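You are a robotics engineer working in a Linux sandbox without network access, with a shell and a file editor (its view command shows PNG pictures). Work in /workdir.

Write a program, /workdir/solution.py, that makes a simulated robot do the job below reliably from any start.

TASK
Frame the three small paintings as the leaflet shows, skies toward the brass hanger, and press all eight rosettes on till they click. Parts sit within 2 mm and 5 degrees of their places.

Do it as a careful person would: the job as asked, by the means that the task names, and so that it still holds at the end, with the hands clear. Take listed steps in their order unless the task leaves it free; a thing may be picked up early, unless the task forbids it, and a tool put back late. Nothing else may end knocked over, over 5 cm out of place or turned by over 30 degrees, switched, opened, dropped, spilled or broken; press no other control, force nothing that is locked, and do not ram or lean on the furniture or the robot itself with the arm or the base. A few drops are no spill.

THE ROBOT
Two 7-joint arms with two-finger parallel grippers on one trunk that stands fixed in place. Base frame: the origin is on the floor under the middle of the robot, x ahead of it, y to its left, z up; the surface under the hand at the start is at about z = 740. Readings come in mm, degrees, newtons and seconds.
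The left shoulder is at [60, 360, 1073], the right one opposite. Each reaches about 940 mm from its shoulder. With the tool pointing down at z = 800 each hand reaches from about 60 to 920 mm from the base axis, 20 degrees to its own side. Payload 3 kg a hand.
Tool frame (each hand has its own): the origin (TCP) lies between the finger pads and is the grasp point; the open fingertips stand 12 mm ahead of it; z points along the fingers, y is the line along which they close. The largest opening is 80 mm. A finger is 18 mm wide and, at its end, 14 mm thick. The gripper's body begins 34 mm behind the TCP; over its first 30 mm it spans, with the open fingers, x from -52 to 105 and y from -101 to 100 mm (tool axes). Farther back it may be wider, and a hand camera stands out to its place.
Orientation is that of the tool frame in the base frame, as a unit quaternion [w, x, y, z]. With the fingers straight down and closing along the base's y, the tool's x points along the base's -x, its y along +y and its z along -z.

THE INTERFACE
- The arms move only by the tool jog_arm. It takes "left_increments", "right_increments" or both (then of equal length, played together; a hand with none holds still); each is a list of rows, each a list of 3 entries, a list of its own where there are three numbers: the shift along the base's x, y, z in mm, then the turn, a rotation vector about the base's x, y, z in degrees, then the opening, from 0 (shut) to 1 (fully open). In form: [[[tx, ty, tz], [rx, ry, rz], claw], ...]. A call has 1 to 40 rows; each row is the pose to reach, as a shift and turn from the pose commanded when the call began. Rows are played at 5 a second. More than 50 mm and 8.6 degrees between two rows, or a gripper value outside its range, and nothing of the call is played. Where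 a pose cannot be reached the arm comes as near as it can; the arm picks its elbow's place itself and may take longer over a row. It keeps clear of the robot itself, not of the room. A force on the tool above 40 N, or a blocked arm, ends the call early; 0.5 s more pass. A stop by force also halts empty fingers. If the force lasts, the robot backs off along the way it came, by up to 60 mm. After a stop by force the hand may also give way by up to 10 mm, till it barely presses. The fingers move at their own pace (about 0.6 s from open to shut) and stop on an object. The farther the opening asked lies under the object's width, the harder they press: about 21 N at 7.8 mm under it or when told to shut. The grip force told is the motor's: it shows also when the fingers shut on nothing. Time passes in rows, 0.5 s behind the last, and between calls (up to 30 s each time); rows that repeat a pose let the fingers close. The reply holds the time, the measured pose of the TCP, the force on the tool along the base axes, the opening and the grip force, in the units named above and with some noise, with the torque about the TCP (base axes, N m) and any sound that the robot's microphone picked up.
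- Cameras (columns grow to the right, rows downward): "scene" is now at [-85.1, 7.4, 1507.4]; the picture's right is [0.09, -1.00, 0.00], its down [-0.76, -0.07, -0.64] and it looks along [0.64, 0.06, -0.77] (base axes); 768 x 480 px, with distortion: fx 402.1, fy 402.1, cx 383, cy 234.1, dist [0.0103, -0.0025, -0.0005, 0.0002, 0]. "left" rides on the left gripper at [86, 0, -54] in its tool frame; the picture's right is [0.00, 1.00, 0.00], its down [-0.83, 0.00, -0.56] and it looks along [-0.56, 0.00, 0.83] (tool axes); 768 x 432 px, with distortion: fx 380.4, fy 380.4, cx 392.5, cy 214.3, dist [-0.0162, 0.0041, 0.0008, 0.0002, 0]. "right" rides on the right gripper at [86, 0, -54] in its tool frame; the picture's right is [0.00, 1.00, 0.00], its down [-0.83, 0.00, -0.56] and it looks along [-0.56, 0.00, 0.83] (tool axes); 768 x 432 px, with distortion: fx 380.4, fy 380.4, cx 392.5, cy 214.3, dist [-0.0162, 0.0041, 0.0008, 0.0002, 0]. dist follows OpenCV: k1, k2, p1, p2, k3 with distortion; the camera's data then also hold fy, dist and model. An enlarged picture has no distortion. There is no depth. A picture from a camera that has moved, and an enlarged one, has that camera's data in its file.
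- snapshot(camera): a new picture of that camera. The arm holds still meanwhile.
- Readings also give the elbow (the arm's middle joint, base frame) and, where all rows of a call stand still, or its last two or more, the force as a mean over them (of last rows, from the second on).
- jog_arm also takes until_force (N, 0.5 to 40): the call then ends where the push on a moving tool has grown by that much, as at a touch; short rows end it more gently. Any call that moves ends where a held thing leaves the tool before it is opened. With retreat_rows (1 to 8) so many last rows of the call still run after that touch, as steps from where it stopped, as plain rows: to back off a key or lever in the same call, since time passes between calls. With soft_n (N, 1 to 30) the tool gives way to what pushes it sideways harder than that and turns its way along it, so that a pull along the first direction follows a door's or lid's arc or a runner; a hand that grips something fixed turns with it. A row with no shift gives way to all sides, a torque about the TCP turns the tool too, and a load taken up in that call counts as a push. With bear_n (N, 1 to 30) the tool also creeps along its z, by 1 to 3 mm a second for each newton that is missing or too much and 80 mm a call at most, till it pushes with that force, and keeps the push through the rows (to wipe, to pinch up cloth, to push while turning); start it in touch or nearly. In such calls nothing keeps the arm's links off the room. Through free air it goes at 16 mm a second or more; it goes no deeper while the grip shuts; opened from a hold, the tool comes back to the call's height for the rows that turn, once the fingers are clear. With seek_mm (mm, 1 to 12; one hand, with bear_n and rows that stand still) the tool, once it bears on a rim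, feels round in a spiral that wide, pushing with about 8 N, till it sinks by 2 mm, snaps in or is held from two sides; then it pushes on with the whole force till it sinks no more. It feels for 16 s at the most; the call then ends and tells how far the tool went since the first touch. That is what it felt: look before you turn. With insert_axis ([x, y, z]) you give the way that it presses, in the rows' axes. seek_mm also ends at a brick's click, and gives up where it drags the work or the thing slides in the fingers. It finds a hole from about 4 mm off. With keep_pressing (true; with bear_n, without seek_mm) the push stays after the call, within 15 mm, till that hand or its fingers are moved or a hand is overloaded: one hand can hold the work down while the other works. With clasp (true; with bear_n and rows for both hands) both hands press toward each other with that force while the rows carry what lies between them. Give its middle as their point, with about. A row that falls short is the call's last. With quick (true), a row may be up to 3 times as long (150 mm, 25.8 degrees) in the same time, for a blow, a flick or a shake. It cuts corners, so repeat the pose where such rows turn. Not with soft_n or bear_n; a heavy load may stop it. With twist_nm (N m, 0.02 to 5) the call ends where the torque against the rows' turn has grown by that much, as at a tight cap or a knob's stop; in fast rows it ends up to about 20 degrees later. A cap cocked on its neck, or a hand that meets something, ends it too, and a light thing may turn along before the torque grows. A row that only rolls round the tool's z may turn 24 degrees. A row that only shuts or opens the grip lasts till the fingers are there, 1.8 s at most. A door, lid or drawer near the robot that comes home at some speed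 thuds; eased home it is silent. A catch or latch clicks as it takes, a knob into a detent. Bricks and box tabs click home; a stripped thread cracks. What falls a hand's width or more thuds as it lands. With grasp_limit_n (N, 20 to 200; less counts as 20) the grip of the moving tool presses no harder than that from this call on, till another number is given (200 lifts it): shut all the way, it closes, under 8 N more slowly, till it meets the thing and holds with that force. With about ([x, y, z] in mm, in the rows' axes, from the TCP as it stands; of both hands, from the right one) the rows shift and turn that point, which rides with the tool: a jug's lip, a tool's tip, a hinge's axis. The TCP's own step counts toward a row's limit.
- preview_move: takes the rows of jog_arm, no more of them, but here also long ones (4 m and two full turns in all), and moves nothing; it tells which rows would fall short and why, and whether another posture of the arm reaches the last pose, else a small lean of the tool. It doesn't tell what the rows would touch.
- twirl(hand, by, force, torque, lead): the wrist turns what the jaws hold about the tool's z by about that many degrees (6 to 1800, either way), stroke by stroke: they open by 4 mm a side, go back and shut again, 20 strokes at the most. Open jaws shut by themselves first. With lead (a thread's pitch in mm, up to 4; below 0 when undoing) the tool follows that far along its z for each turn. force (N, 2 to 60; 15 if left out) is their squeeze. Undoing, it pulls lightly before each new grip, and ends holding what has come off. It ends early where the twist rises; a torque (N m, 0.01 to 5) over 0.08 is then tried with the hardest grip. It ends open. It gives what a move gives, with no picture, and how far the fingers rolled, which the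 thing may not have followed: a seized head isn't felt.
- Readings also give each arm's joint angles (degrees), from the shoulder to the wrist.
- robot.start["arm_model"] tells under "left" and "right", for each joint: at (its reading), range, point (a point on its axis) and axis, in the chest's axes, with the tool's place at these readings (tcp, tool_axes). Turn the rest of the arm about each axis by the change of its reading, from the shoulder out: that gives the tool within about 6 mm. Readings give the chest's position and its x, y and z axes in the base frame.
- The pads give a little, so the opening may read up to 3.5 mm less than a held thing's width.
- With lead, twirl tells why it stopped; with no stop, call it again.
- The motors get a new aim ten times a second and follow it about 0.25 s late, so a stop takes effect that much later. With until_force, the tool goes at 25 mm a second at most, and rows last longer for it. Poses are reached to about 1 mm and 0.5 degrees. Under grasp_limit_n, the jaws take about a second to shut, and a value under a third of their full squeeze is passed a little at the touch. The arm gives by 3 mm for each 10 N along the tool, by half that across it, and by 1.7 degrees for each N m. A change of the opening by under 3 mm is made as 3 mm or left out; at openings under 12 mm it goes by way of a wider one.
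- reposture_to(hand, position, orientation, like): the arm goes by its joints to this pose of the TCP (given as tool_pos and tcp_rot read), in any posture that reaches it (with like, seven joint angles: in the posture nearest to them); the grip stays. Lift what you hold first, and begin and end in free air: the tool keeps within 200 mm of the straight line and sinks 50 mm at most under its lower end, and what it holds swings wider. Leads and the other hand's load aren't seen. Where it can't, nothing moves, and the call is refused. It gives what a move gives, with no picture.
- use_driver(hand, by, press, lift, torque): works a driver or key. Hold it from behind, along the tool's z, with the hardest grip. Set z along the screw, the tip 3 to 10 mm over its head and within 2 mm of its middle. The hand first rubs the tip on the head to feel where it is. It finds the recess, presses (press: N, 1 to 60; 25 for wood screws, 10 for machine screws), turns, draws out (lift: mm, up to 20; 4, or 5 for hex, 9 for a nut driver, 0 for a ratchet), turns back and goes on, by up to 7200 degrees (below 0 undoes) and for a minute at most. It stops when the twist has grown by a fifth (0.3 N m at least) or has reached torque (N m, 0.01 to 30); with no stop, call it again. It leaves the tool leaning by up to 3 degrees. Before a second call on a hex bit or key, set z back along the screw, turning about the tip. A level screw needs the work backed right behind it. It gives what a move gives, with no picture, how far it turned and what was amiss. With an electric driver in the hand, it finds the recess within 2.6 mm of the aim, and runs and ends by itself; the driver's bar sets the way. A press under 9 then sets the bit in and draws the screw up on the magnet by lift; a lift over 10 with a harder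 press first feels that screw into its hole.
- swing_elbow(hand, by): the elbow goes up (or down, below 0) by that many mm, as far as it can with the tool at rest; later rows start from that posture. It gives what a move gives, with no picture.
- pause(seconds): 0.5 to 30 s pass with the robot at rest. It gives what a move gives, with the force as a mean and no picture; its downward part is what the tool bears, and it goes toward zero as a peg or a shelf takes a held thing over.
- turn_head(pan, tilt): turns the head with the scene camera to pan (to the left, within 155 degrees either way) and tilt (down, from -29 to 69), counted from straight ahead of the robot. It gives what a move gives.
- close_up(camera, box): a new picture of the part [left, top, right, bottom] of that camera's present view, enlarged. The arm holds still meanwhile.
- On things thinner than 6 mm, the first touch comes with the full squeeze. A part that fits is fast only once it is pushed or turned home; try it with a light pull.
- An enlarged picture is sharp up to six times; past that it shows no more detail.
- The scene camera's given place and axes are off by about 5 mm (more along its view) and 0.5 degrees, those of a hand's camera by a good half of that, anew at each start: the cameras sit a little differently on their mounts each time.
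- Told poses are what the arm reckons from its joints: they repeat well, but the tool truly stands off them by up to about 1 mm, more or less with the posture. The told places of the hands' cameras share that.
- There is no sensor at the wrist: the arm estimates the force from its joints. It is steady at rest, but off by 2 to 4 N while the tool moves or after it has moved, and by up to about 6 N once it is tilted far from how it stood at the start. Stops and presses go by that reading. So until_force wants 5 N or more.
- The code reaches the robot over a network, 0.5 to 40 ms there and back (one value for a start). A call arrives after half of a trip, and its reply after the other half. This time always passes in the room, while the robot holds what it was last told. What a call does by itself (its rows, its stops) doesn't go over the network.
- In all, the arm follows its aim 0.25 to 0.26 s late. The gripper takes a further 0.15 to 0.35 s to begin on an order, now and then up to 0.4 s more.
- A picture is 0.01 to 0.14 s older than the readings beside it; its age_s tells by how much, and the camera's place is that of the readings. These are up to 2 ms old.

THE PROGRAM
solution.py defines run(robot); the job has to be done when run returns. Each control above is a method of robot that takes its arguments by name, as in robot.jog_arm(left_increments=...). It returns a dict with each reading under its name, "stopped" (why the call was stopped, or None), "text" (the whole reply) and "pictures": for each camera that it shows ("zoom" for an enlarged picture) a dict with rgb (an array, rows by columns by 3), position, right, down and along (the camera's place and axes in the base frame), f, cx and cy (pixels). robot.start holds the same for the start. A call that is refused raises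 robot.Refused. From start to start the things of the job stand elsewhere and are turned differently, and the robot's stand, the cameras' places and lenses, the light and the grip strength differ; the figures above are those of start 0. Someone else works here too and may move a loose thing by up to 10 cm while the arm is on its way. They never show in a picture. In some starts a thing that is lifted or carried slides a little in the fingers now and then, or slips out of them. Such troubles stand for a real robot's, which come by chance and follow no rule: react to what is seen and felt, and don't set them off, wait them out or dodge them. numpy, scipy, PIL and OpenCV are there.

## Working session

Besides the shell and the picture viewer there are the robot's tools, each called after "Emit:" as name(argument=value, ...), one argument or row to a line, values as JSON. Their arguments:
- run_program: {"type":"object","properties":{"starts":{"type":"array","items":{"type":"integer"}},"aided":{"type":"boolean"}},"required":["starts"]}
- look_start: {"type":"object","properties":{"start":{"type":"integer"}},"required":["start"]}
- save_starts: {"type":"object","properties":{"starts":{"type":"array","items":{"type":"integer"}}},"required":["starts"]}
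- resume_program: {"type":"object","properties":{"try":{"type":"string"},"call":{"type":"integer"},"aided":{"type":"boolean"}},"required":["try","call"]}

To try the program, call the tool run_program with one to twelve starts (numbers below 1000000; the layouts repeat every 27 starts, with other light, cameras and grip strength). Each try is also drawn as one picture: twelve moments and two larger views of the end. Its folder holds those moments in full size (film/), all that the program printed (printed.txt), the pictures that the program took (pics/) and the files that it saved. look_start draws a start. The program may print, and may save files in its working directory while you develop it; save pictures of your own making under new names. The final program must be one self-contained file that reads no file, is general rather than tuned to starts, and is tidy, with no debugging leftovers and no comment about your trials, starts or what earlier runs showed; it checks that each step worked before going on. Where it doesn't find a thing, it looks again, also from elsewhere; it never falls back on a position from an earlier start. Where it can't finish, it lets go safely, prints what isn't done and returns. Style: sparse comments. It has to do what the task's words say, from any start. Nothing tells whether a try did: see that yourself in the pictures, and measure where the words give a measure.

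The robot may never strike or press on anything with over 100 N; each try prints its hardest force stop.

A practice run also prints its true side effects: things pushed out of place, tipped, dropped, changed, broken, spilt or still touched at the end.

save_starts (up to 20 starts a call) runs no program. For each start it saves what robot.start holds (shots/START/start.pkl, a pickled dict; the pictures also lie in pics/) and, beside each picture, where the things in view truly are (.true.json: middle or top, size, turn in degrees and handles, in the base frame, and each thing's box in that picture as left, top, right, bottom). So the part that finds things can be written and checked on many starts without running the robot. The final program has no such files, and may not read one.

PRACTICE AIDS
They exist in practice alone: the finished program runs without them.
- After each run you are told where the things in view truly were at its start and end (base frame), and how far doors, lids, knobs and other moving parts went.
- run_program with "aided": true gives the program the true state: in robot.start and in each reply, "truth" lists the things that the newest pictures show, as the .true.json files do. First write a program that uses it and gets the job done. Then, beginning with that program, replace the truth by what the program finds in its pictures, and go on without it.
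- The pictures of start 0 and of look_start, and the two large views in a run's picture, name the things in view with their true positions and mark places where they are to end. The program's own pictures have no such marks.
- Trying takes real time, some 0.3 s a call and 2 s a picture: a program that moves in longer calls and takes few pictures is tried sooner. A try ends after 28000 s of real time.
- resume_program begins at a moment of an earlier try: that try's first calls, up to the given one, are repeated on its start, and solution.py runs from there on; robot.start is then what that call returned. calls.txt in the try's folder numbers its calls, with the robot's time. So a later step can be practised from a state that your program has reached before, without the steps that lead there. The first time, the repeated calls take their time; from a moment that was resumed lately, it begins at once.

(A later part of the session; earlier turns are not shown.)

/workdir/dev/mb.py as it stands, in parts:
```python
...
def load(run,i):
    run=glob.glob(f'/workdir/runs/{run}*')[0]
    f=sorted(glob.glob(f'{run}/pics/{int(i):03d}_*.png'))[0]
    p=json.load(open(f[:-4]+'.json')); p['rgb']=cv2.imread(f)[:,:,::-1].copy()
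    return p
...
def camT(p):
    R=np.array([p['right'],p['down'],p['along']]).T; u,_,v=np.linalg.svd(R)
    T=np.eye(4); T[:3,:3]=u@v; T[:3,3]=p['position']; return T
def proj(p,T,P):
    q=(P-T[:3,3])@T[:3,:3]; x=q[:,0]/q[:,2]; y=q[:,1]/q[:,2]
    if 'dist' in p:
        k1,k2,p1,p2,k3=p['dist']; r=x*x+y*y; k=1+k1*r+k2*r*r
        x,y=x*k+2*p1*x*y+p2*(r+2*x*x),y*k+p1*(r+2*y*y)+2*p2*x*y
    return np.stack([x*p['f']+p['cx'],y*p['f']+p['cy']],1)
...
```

```bash
cd /workdir; ls; ls dev runs runs/008_start0 runs/008_start0/pics; cat dev/base2.py; cat solution.py | tail -60
```

```text
dev
pics
runs
shots
solution.py
start0
tmp
dev:
base.py
base2.py
mb.py
mont.py
t1.py
t2.py
t3.py
t4.py
t5.py
t6.py

runs:
003_start0
004_start0
005_start0
006_start0
007_start0
008_start0
008_start1
008_start10
008_start11
008_start2
008_start3
008_start4
008_start5
008_start6
008_start7
008_start8
008_start9

runs/008_start0:
calls.txt
film
film.png
pics
printed.txt
solution.py
truth.json

runs/008_start0/pics:
000_left.json
000_left.png
000_right.json
000_right.png
000_scene.json
000_scene.png
004_scene.json
004_scene.png
005_zoom.json
005_zoom.png
006_zoom.json
006_zoom.png
008_left.json
008_left.png
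011_left.json
011_left.png
013_left.json
013_left.png
017_right.json
017_right.png
020_right.json
020_right.png
022_right.json
022_right.png
import numpy as np, cv2, pickle
from scipy.spatial.transform import Rotation as Rot
def rot(v): return Rot.from_rotvec(np.radians(v)).as_matrix()
DOWN=np.diag([-1.,1,-1])
def down(yaw,tilt=0): return rot([0,0,yaw])@rot([0,-tilt,0])@DOWN
class Bot:
    def __init__(s,robot):
        s.r=robot; s.last=robot.start; s.claw={'left':1,'right':1}
    def pose(s,h):
        q=s.last[h+'_tcp_rot']
        return np.array(s.last[h+'_tool_pos'],float),Rot.from_quat([*q[1:],q[0]]).as_matrix()
    def move(s,h,p,R=None,claw=None,step=40,hold=0,**kw):
        p0,R0=s.pose(h)
        if claw is not None: s.claw[h]=claw
        d=np.array(p,float)-p0
        w=np.zeros(3) if R is None else np.degrees(Rot.from_matrix(R@R0.T).as_rotvec())
        n=int(max(1,np.ceil(np.linalg.norm(d)/step),np.ceil(np.linalg.norm(w)/8)))
        rows=[[(d*i/n).tolist(),(w*i/n).tolist(),s.claw[h]] for i in list(range(1,n+1))+[n]*hold]
        s.last=s.r.jog_arm(**{h+'_increments':rows},**kw)
        p1,R1=s.pose(h)
        print(h,'to',np.round(p,1),'err',np.round(p1-p,1),'rot',None if R is None else np.round(np.degrees(Rot.from_matrix(R1@R.T).as_rotvec()),2),'F',s.last[h+'_force'],'w',s.last[h+'_gripper_width'],s.last[h+'_finger_force'],'stop',s.last['stopped'],'t',s.last['time'])
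        return s.last
    def aim(s,h,target,dist,yaw,tilt=0):
        R=down(yaw,tilt)
        cam=np.array(target)-dist*(R@[-.5618,0,.8272])
        s.move(h,cam-R@[86,0,-54],R,hold=2)
    def snap(s,h): return s.r.snapshot(camera=h)['pictures'][h]
    def zoom(s,h,c,k):
        w,hh=384/k,216/k
        return s.r.close_up(camera=h,box=[c[0]-w,c[1]-hh,c[0]+w,c[1]+hh])['pictures']['zoom']
class Bot(Bot):
    def __init__(s,robot):
        super().__init__(robot); s.cmd={h:s.pose(h) for h in s.claw}
        s.claw={h:min(1,s.last[h+'_gripper_width']/80) for h in s.claw}
    def move(s,h,p,R=None,claw=None,step=40,hold=0,**kw):
        p0,R0=s.cmd[h]
        if claw is not None: s.claw[h]=claw
        if R is None: R=R0
        p=np.array(p0 if p is None else p,float); d=p-p0
        w=np.degrees(Rot.from_matrix(R@R0.T).as_rotvec())
        n=int(max(1,np.ceil(np.linalg.norm(d)/step),np.ceil(np.linalg.norm(w)/8)))
        rows=[[(d*i/n).tolist(),(w*i/n).tolist(),s.claw[h]] for i in list(range(1,n+1))+[n]*hold]
        s.last=s.r.jog_arm(**{h+'_increments':rows},**kw)
        p1,R1=s.pose(h); s.cmd[h]=(p,R)
        if s.last['stopped'] or 'bear_n' in kw or np.linalg.norm(p1-p)>2: s.cmd[h]=(np.r_[p[:2],p1[2]] if np.linalg.norm((p1-p)[:2])<2 else p1,R)
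        keys=('left_','right_','chest','head','time','left joints','right joints')
        if kw or claw==0: print(h,'to',np.round(p,1),'err',np.round(p1-p,1),'F',s.last[h+'_force'],'w',s.last[h+'_gripper_width'],[l[:150] for l in s.last['text'].split('\n') if not l.startswith(keys)])
        return s.last
def turn(b,h,p,y0,y1,claw=None):
    p0=b.pose(h)[0]; n=int(np.ceil(abs(y1-y0)/120)) or 1
    for i in range(1,n+1): b.move(h,p0+(np.array(p)-p0)*i/n,down(y0+(y1-y0)*i/n),claw,hold=1)
def tr(b,c,name=''):
    t=min([t for t in b.last['truth'] if name in t['name']],key=lambda t:np.linalg.norm(np.array(t['centre'][:2])-c[:2])); print('   truth',t['centre'],t['yaw'],t['tilt'],t['foot_top_z'])
        if claw is not None: s.claw[h]=claw
        d=np.array(p,float)-p0
        w=np.zeros(3) if R is None else np.degrees(Rot.from_matrix(R@R0.T).as_rotvec())
        n=int(max(1,np.ceil(np.linalg.norm(d)/step),np.ceil(np.linalg.norm(w)/8)))
        rows=[[(d*i/n).tolist(),(w*i/n).tolist(),s.claw[h]] for i in list(range(1,n+1))+[n]*hold]
        s.last=s.r.jog_arm(**{h+'_increments':rows},**kw)
        p1,R1=s.pose(h)
        print(h,'to',np.round(p,1),'err',np.round(p1-p,1),'rot',None if R is None else np.round(np.degrees(Rot.from_matrix(R1@R.T).as_rotvec()),2),'F',s.last[h+'_force'],'w',s.last[h+'_gripper_width'],s.last[h+'_finger_force'],'stop',s.last['stopped'],'t',s.last['time'])
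        return s.last
    def aim(s,h,target,dist,yaw,tilt=0):
        R=down(yaw,tilt)
        cam=np.array(target)-dist*(R@[-.5618,0,.8272])
        s.move(h,cam-R@[86,0,-54],R,hold=2)
    def snap(s,h): return s.r.snapshot(camera=h)['pictures'][h]
    def zoom(s,h,c,k):
        w,hh=384/k,216/k
        return s.r.close_up(camera=h,box=[c[0]-w,c[1]-hh,c[0]+w,c[1]+hh])['pictures']['zoom']
class Bot(Bot):
    def __init__(s,robot):
        super().__init__(robot); s.cmd={h:s.pose(h) for h in s.claw}
        s.claw={h:min(1,s.last[h+'_gripper_width']/80) for h in s.claw}
    def move(s,h,p,R=None,claw=None,step=40,hold=0,**kw):
        p0,R0=s.cmd[h]
        if claw is not None: s.claw[h]=claw
        if R is None: R=R0
        p=np.array(p0 if p is None else p,float); d=p-p0
        w=np.degrees(Rot.from_matrix(R@R0.T).as_rotvec())
        n=int(max(1,np.ceil(np.linalg.norm(d)/step),np.ceil(np.linalg.norm(w)/8)))
        rows=[[(d*i/n).tolist(),(w*i/n).tolist(),s.claw[h]] for i in list(range(1,n+1))+[n]*hold]
        s.last=s.r.jog_arm(**{h+'_increments':rows},**kw)
        p1,R1=s.pose(h); s.cmd[h]=(p,R)
        if s.last['stopped'] or 'bear_n' in kw or np.linalg.norm(p1-p)>2: s.cmd[h]=(np.r_[p[:2],p1[2]] if np.linalg.norm((p1-p)[:2])<2 else p1,R)
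        keys=('left_','right_','chest','head','time','left joints','right joints')
        if kw or claw==0: print(h,'to',np.round(p,1),'err',np.round(p1-p,1),'F',s.last[h+'_force'],'w',s.last[h+'_gripper_width'],[l[:150] for l in s.last['text'].split('\n') if not l.startswith(keys)])
        return s.last
def turn(b,h,p,y0,y1,claw=None):
    p0=b.pose(h)[0]; n=int(np.ceil(abs(y1-y0)/120)) or 1
    for i in range(1,n+1): b.move(h,p0+(np.array(p)-p0)*i/n,down(y0+(y1-y0)*i/n),claw,hold=1)
def tr(b,c,name=''):
    t=min([t for t in b.last['truth'] if name in t['name']],key=lambda t:np.linalg.norm(np.array(t['centre'][:2])-c[:2])); print('   truth',t['centre'],t['yaw'],t['tilt'],t['foot_top_z'])
def run(robot):
    b=Bot(robot)
    import json
    T={}
    def note(r):
        for t in r['truth']: T[(t['name'],tuple(t['centre']))]=t
    b.move('left',[350,650,1000],down(0)); b.move('right',[350,-650,1000],down(0))
    print(b.last['text'])
    r=robot.snapshot(camera='scene'); note(r); p=r['pictures']['scene']
    for y0,y1 in ((60,760),(-600,100)):
        P=np.array([[x,y,750] for x in (290,1030) for y in (y0,y1)])-p['position']
        u=P@p['right']/(P@p['along'])*p['f']+p['cx']; v=P@p['down']/(P@p['along'])*p['f']+p['cy']
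        box=[max(0,u.min()),max(0,v.min()),min(767,u.max()),min(479,v.max())]
        r=robot.close_up(camera='scene',box=[float(x) for x in box]); note(r); print(box,r['text'])
    for h,s in (('left',-1),('right',1)):
        for yaw,tilt in ((80*s,0),(0,-25),(-50*s,0)):
            b.aim(h,[665,40,750],250,yaw,tilt); note(robot.snapshot(camera=h))
        b.move(h,[350,-650*s,1000],down(0))
    print(b.last['text'])
    json.dump(list(T.values()),open('truth.json','w'))
```

```bash
cd /workdir; cat dev/mb.py; cat dev/mont.py; cat dev/t2.py
```

```text
"""model building helpers"""
import numpy as np, cv2, json, glob, itertools
from scipy.spatial.transform import Rotation as Rot
from scipy.optimize import least_squares
from scipy.ndimage import map_coordinates
def load(run,i):
    run=glob.glob(f'/workdir/runs/{run}*')[0]
    f=sorted(glob.glob(f'{run}/pics/{int(i):03d}_*.png'))[0]
    p=json.load(open(f[:-4]+'.json')); p['rgb']=cv2.imread(f)[:,:,::-1].copy()
    return p
def T6(x):
    T=np.eye(4); T[:3,:3]=Rot.from_rotvec(np.radians(x[3:6])).as_matrix(); T[:3,3]=x[:3]; return T
def camT(p):
    R=np.array([p['right'],p['down'],p['along']]).T; u,_,v=np.linalg.svd(R)
    T=np.eye(4); T[:3,:3]=u@v; T[:3,3]=p['position']; return T
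def proj(p,T,P):
    q=(P-T[:3,3])@T[:3,:3]; x=q[:,0]/q[:,2]; y=q[:,1]/q[:,2]
    if 'dist' in p:
        k1,k2,p1,p2,k3=p['dist']; r=x*x+y*y; k=1+k1*r+k2*r*r
        x,y=x*k+2*p1*x*y+p2*(r+2*x*x),y*k+p1*(r+2*y*y)+2*p2*x*y
    return np.stack([x*p['f']+p['cx'],y*p['f']+p['cy']],1)
def back(p,T,uv,z):
    uv=np.atleast_2d(uv); d=np.c_[(uv[:,0]-p['cx'])/p['f'],(uv[:,1]-p['cy'])/p['f'],np.ones(len(uv))]@T[:3,:3].T
    return T[:3,3]+d*((z-T[2,3])/d[:,2])[:,None]
def inside(B,P): return ((P[:,None]>B[None,:,0])&(P[:,None]<B[None,:,1])).all(2).any(1)
def hidden(B,P,c):
    d=c-P; d=d/np.linalg.norm(d,axis=1)[:,None]; d[np.abs(d)<1e-9]=1e-9
    a=(B[None,:,0]+.02-P[:,None])/d[:,None]; b=(B[None,:,1]-.02-P[:,None])/d[:,None]
    t0=np.minimum(a,b).max(2); t1=np.maximum(a,b).min(2)
    return ((t1>np.maximum(t0,0)+.05)).any(1)
def boxedges(B,n=10):
    P=[];D=[]
    f=(np.arange(n)+.5)/n
    for lo,hi in B:
        for a in range(3):
            b,c=(a+1)%3,(a+2)%3
            for u,v in itertools.product((lo[b],hi[b]),(lo[c],hi[c])):
                p=np.zeros((n,3)); p[:,a]=lo[a]+(hi[a]-lo[a])*f; p[:,b]=u; p[:,c]=v
                P.append(p); D.append(np.tile(np.eye(3)[a],(n,1)))
    return np.vstack(P),np.vstack(D)
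def isedge(B,P,D):
    u=np.roll(D,1,1); v=np.roll(D,2,1)
    return sum(inside(B,P+.05*(a*u+b*v)).astype(int) for a in(-1,1) for b in(-1,1))%2==1
def circle(c,r,n=16):
    a=np.arange(n)*2*np.pi/n
    return np.c_[c[0]+r*np.cos(a),c[1]+r*np.sin(a),np.full(n,c[2])],np.c_[-np.sin(a),np.cos(a),0*a]
def match(p,uv,n,L,sig):
    im=p.setdefault('f32',cv2.GaussianBlur(p['rgb'].astype('f4'),(0,0),.6))
    s=np.arange(-L-1,L+1.01,.5); t=np.c_[-n[:,1],n[:,0]]
    pr=0
    for k in(-1.5,0,1.5):
        q=(uv+k*t)[:,None]+s[None,:,None]*n[:,None]
        pr=pr+cv2.remap(im,q[...,0].astype('f4'),q[...,1].astype('f4'),cv2.INTER_CUBIC)/3
    g=np.linalg.norm(pr[:,2:]-pr[:,:-2],axis=2); s=s[1:-1]
    pk=(g[:,1:-1]>=g[:,2:])&(g[:,1:-1]>g[:,:-2])
    sc=pk*np.minimum(g[:,1:-1],12)*np.exp(-.5*(s[1:-1]/sig)**2)
    j=sc.argmax(1)+1; i=np.arange(len(j))
    a,b,c=g[i,j-1],g[i,j],g[i,j+1]
    d=s[j]+.25*(a-c)/np.minimum(a-2*b+c,-1e-6)
    return d,(sc.max(1)>1.2)*np.minimum(b/8,1)
def bundle(pics,pred,x0,prior,sched,draw=None):
    """pred(x,k,full)-> P,D,T(,mask)"""
    x=np.array(x0,float)
    for sig in sched:
        M=[]
        for k,p in enumerate(pics):
            P,D,T,m=pred(x,k,True)
            uv=proj(p,T,P); t=proj(p,T,P+.1*D)-uv; l=np.linalg.norm(t,axis=1); t/=l[:,None]+1e-12; n=np.c_[-t[:,1],t[:,0]]
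            h,w=p['rgb'].shape[:2]
            m=m&(uv[:,0]>8)&(uv[:,0]<w-8)&(uv[:,1]>8)&(uv[:,1]<h-8)&(l>.02)
            d,wt=match(p,uv[m],n[m],2*sig+1,sig)
            M.append((m,uv[m]+d[:,None]*n[m],n[m],wt))
        def res(x):
            r=[]
            for k,p in enumerate(pics):
                P,D,T=pred(x,k,False)[:3]; m,q,n,wt=M[k]
                e=((proj(p,T,P[m])-q)*n).sum(1)/(sig/2.5)
                r.append(np.sign(e)*np.sqrt(np.log1p(e*e))*np.sqrt(wt))
            return np.r_[np.concatenate(r),(x-x0)/prior]
        o=least_squares(res,x,max_nfev=6); x=o.x
        print('sig',sig,'cost',round(o.cost),sum(len(m[3]) for m in M))
    return x
def overlay(pics,pred,x,ks,name='/workdir/tmp/a.png',up=1,cols=2):
    I=[]
    for k in ks:
        p=pics[k]; P,D,T,m=pred(x,k,True)
        im=np.clip(p['rgb'][:432,:,::-1].astype('f4')/255,0,1)**.7*255
        im=cv2.resize(im.astype('u1'),None,fx=up,fy=up,interpolation=cv2.INTER_CUBIC)
        for u,v in (proj(p,T,P[m])+.5)*up-.5:
            if 0<u<im.shape[1]-1 and 0<v<im.shape[0]-1: im[int(round(v)),int(round(u))]=(0,255,0)
        I.append(im)
    while len(I)%cols: I.append(I[0]*0)
    cv2.imwrite(name,np.vstack([np.hstack(I[j:j+cols]) for j in range(0,len(I),cols)]))
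import sys,cv2,numpy as np,glob
# usage: mont.py run cols scale ids...
run=glob.glob(f'runs/{sys.argv[1]}*')[0] if not sys.argv[1].startswith('runs') else sys.argv[1]
cols=int(sys.argv[2]); sc=float(sys.argv[3])
I=[]
for i in sys.argv[4:]:
    f=sorted(glob.glob(f'{run}/pics/{int(i):03d}_*.png'))[0]
    im=cv2.imread(f); im=cv2.copyMakeBorder(im,0,480-im.shape[0],0,0,0)
    cv2.putText(im,i,(5,25),0,.8,(0,255,255),2)
    I.append(cv2.resize(im,None,fx=sc,fy=sc,interpolation=cv2.INTER_AREA))
while len(I)%cols: I.append(I[0]*0)
cv2.imwrite('tmp/a.png',np.vstack([np.hstack(I[j:j+cols]) for j in range(0,len(I),cols)]))
from mb import *
ids=[3,4,5,8,9,10,12,13,14,17,18,19]
pics=[load('004',i) for i in ids]
names='bx by bz yaw hx hy th rx ry rd px py pr ph ch tr cz cl0 cl1 cw sl sw gap rp'.split()
d0=[659.5,32,752,0,61.5,122.5,12,41.5,29.3,4,49,74,2.5,26,1.5,1.5,-3,49,98,18.5,34,18.5,.3,74]
def model(d):
    q=dict(zip(names,d)); globals().update(q)
    B=[[[-hx,-hy,-th],[hx,hy,-rd]],[[-hx,-hy,-rd],[-rx,hy,0]],[[rx,-hy,-rd],[hx,hy,0]]]
    ys=[-hy,-rp-ry,-rp+ry,-ry,ry,rp-ry,rp+ry,hy]
    for i in range(4): B.append([[-rx,ys[2*i],-rd],[rx,ys[2*i+1],0]])
    for s in(-1,1):
        for t in(-1,1):
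            a=np.array([[s*(hx+gap),t*cl0,-th],[s*(hx+gap+cw),t*cl1,cz]]); B.append(np.sort(a,0))
        B.append(np.sort([[-sl,s*(hy+gap),-th],[sl,s*(hy+gap+sw),cz]],0))
    return np.array(B,float)
def pred(x,k,full):
    B=model(x[:len(names)]); p=pics[k]
    e=x[len(names):]
    T=np.linalg.inv(T6([bx,by,bz,0,0,yaw]))@camT(p)@T6(e[:6])@T6(e[6+6*(k//3):12+6*(k//3)])
    P,D=boxedges(B,12); m=None
    if full: m=isedge(B,P,D)&~hidden(B,P,T[:3,3])&(P[:,2]>-th+.1)
    Ps=[P];Ds=[D]
    for a in(-px,px):
        for b in np.array([-1.5,-.5,.5,1.5])*py:
            v=np.array([a,b])-T[:2,3]; v/=np.linalg.norm(v); w=np.array([-v[1],v[0]])
            for s in(-1,1):
                z=np.linspace(2,ph-ch-1,8); Ps.append(np.c_[np.tile(np.array([a,b])+s*pr*w,(8,1)),z]); Ds.append(np.tile([0,0,1.],(8,1)))
            c,t=circle([a,b,ph],tr,8); Ps.append(c); Ds.append(t)
    P2=np.vstack(Ps);D2=np.vstack(Ds)
    if full: m=np.r_[m,np.ones(len(P2)-len(P),bool)]
    return P2,D2,T,m
x0=np.r_[d0,np.zeros(6+24)]
prior=np.r_[[5]*len(d0),[3,3,3,.3,.3,.3],[.3,.3,.3,.05,.05,.05]*4]
x=bundle(pics,pred,x0,prior,[8,5,4,3,2,1.5,1,1])
print(dict(zip(names,np.round(x,2).tolist()))); print(np.round(x[len(names):].reshape(-1,6),2))
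overlay(pics,pred,x,[2,5,7,10])
```

View /workdir/start0/pics/000_scene.png

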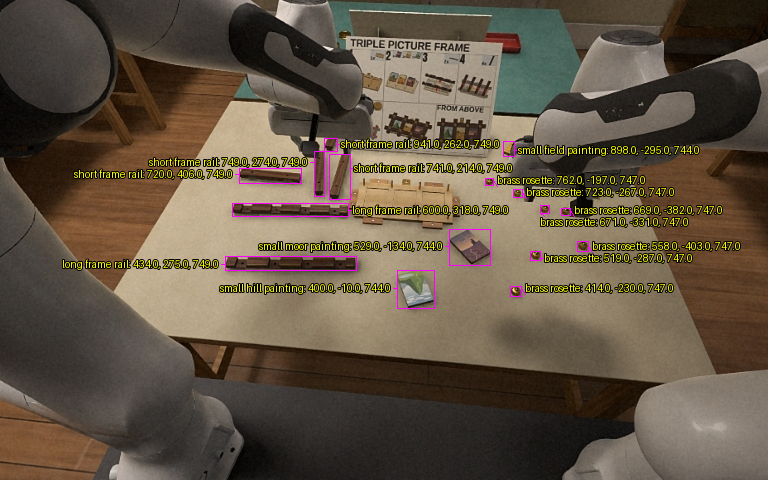

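```bash
cd /workdir; python3 dev/mont.py 008_start0 2 1 4 5 6 8 11 13; cat runs/008_start0/pics/005_zoom.json; python3 -c "
import json
for t in json.load(open('runs/008_start0/truth.json')): print(t)"
```

```text
{"position": [-85.2, 7.4, 1507.4], "right": [0.0941, -0.9956, -0.0001], "down": [-0.7633, -0.0721, -0.642], "along": [0.6392, 0.0605, -0.7667], "f": 871.7, "cx": 723.7, "cy": 272.5, "age_s": 0.037}{'name': 'small hill painting', 'centre': [400.0, -10.0, 744.0], 'size': [58.0, 83.0, 9.0], 'yaw': 111.0, 'tilt': 0, 'foot_top_z': [740.0, 749.0]}
{'name': 'small field painting', 'centre': [898.0, -295.0, 744.0], 'size': [58.0, 83.0, 9.0], 'yaw': 149.0, 'tilt': 0, 'foot_top_z': [740.0, 749.0]}
{'name': 'small moor painting', 'centre': [529.0, -134.0, 744.0], 'size': [58.0, 83.0, 9.0], 'yaw': -52.0, 'tilt': 0, 'foot_top_z': [740.0, 749.0]}
{'name': 'long frame rail', 'centre': [434.0, 275.0, 749.0], 'size': [293.0, 24.0, 18.0], 'yaw': 95.0, 'tilt': 0, 'foot_top_z': [740.0, 758.0]}
{'name': 'long frame rail', 'centre': [600.0, 318.0, 749.0], 'size': [293.0, 24.0, 18.0], 'yaw': -86.0, 'tilt': 0, 'foot_top_z': [740.0, 758.0]}
{'name': 'short frame rail', 'centre': [741.0, 214.0, 749.0], 'size': [168.0, 24.0, 18.0], 'yaw': -1.0, 'tilt': 0, 'foot_top_z': [740.0, 758.0]}
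{'name': 'short frame rail', 'centre': [749.0, 274.0, 749.0], 'size': [168.0, 24.0, 18.0], 'yaw': 10.0, 'tilt': 0, 'foot_top_z': [740.0, 758.0]}
{'name': 'short frame rail', 'centre': [941.0, 262.0, 749.0], 'size': [168.0, 24.0, 18.0], 'yaw': -4.0, 'tilt': 0, 'foot_top_z': [740.0, 758.0]}
{'name': 'short frame rail', 'centre': [720.0, 406.0, 749.0], 'size': [168.0, 24.0, 18.0], 'yaw': 88.0, 'tilt': 0, 'foot_top_z': [740.0, 758.0]}
{'name': 'brass rosette', 'centre': [723.0, -267.0, 747.0], 'size': [20.0, 20.0, 13.0], 'yaw': 98.0, 'tilt': 0, 'foot_top_z': [740.0, 753.0]}
{'name': 'brass rosette', 'centre': [414.0, -230.0, 747.0], 'size': [20.0, 20.0, 13.0], 'yaw': -108.0, 'tilt': 0, 'foot_top_z': [740.0, 753.0]}
{'name': 'brass rosette', 'centre': [671.0, -331.0, 747.0], 'size': [20.0, 20.0, 13.0], 'yaw': -93.0, 'tilt': 0, 'foot_top_z': [740.0, 753.0]}
{'name': 'brass rosette', 'centre': [558.0, -403.0, 747.0], 'size': [20.0, 20.0, 13.0], 'yaw': -114.0, 'tilt': 0, 'foot_top_z': [740.0, 753.0]}
{'name': 'brass rosette', 'centre': [762.0, -197.0, 747.0], 'size': [20.0, 20.0, 13.0], 'yaw': -132.0, 'tilt': 0, 'foot_top_z': [740.0, 753.0]}
{'name': 'brass rosette', 'centre': [669.0, -382.0, 747.0], 'size': [20.0, 20.0, 13.0], 'yaw': -174.0, 'tilt': 0, 'foot_top_z': [740.0, 753.0]}
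{'name': 'brass rosette', 'centre': [519.0, -287.0, 747.0], 'size': [20.0, 20.0, 13.0], 'yaw': 67.0, 'tilt': 0, 'foot_top_z': [740.0, 753.0]}
```

View /workdir/tmp/a.png

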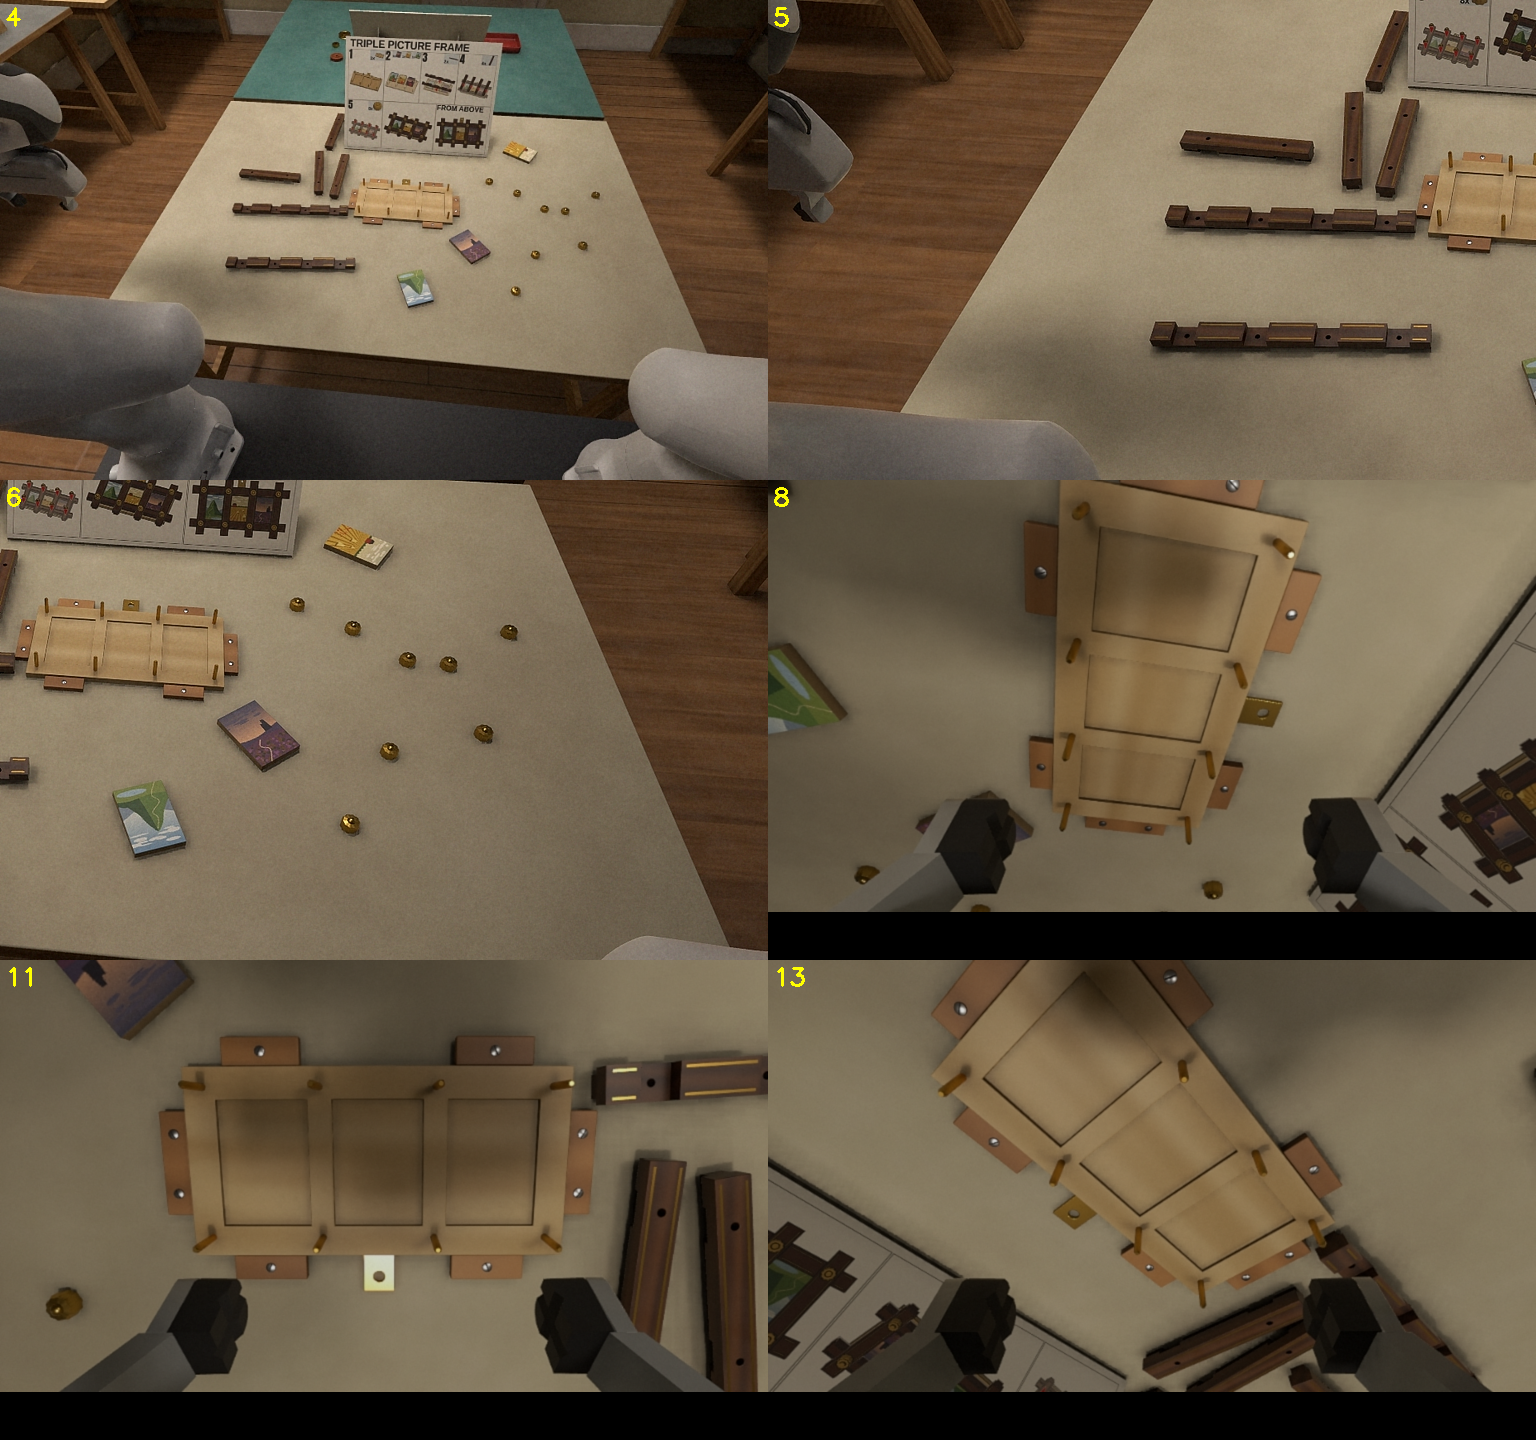

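```bash
cd /workdir; cat > dev/t7.py <<'E'
import sys; sys.path.insert(0,'dev')
from mb import *
I=[]
for s in range(12):
    f=sorted(glob.glob(f'runs/008_start{s}/pics/*_zoom.png'))
    X,Y=np.meshgrid(np.arange(1050,270,-2.),np.arange(760,-600,-2.),indexing='ij')
    P=np.c_[X.ravel(),Y.ravel(),np.full(X.size,746)]
    out=np.zeros(X.shape+(3,),'u1')
    for g in f:
        p=json.load(open(g[:-4]+'.json')); im=cv2.imread(g)
        uv=proj(p,camT(p),P).reshape(X.shape+(2,)).astype('f4')
        m=(uv[...,0]>0)&(uv[...,0]<767)&(uv[...,1]>0)&(uv[...,1]<im.shape[0]-1)
        out[m]=cv2.remap(im,uv[...,0],uv[...,1],cv2.INTER_LINEAR)[m]
    cv2.putText(out,str(s),(5,25),0,.8,(0,255,255),2); I.append(out)
cv2.imwrite('tmp/a.png',np.vstack([np.hstack(I[j:j+3]) for j in range(0,12,3)]))
import pickle
for s in (0,1,2,3,4,9,17,22):
    st=pickle.load(open(f'shots/{s}/start.pkl','rb'))
    o=[]
    for h in ('left','right'):
        q=st[h+'_tcp_rot']; T=np.eye(4); T[:3,:3]=Rot.from_quat([*q[1:],q[0]]).as_matrix(); T[:3,3]=st[h+'_tool_pos']
        C=np.linalg.inv(T)@camT(st['pictures'][h]); o+= [np.round(C[:3,3],1),np.round(C[:3,2],3),st['pictures'][h]['f']]
    print(s,*o,st['pictures']['scene']['position'],st['pictures']['scene']['f'],st['chest position'],st['head pan, tilt'])
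print(st.keys())
E
python3 dev/t7.py
```

```text
0 [ 86.9   0.4 -53.8] [-0.562  0.     0.827] 380.4 [ 86.4   1.5 -54.5] [-0.561 -0.001  0.827] 380.4 [ -85.1    7.4 1507.4] 402.1 [0.2, -0.0, 1072.9] [5.4, 50.1]
1 [ 87.    0.7 -53.5] [-0.561  0.     0.828] 380.4 [ 86.    1.4 -54.8] [-0.562 -0.     0.827] 380.4 [ -84.    -3.  1508.4] 322.4 [-0.2, -0.1, 1073.0] [-2.1, 49.3]
2 [ 86.   -0.8 -53.5] [-0.562 -0.001  0.827] 380.4 [ 87.   -1.2 -54.5] [-0.563 -0.001  0.827] 380.4 [ -84.4   -8.4 1508.6] 331.9 [-0.1, 0.1, 1073.0] [-6.0, 49.2]
3 [ 86.8   0.1 -53.7] [-0.562 -0.002  0.827] 380.4 [ 87.5   0.9 -54.7] [-0.562 -0.002  0.827] 380.4 [ -86.6   17.7 1507.6] 313.4 [-0.1, 0.1, 1073.1] [12.8, 49.9]
4 [ 85.4   0.3 -53.8] [-0.562 -0.002  0.827] 380.4 [ 84.9  -0.9 -54.7] [-0.562 -0.001  0.827] 380.4 [ -83.5    5.8 1509.5] 362.2 [-0.1, 0.1, 1073.0] [4.2, 48.5]
9 [ 86.8   1.1 -53.8] [-0.562 -0.002  0.827] 380.4 [ 85.7   1.4 -54.7] [-0.563 -0.001  0.826] 380.4 [ -87.2   -5.6 1504.4] 362.6 [-0.1, -0.2, 1073.0] [-4.2, 52.2]
17 [ 85.7  -0.9 -53.6] [-0.563 -0.001  0.826] 380.4 [ 86.9  -1.5 -54.6] [-0.562 -0.     0.827] 380.4 [ -83.7    5.8 1509.2] 402.1 [-0.2, 0.0, 1073.0] [4.2, 48.7]
22 [ 85.9   0.6 -53.6] [-0.562  0.001  0.827] 380.4 [ 84.9   0.7 -54.5] [-0.562  0.     0.827] 380.4 [ -83.4    7.6 1509.8] 321.9 [0.2, 0.2, 1072.8] [5.4, 48.3]
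dict_keys(['stopped', 'text', 'time', 'left_tool_pos', 'left_tcp_rot', 'left_force', 'left_moment', 'left_gripper_width', 'left_finger_force', 'left_joint angles', 'left_elbow', 'right_tool_pos', 'right_tcp_rot', 'right_force', 'right_moment', 'right_gripper_width', 'right_finger_force', 'right_joint angles', 'right_elbow', 'chest position', 'chest axes', 'head pan, tilt', 'pictures', 'arm_model'])
```

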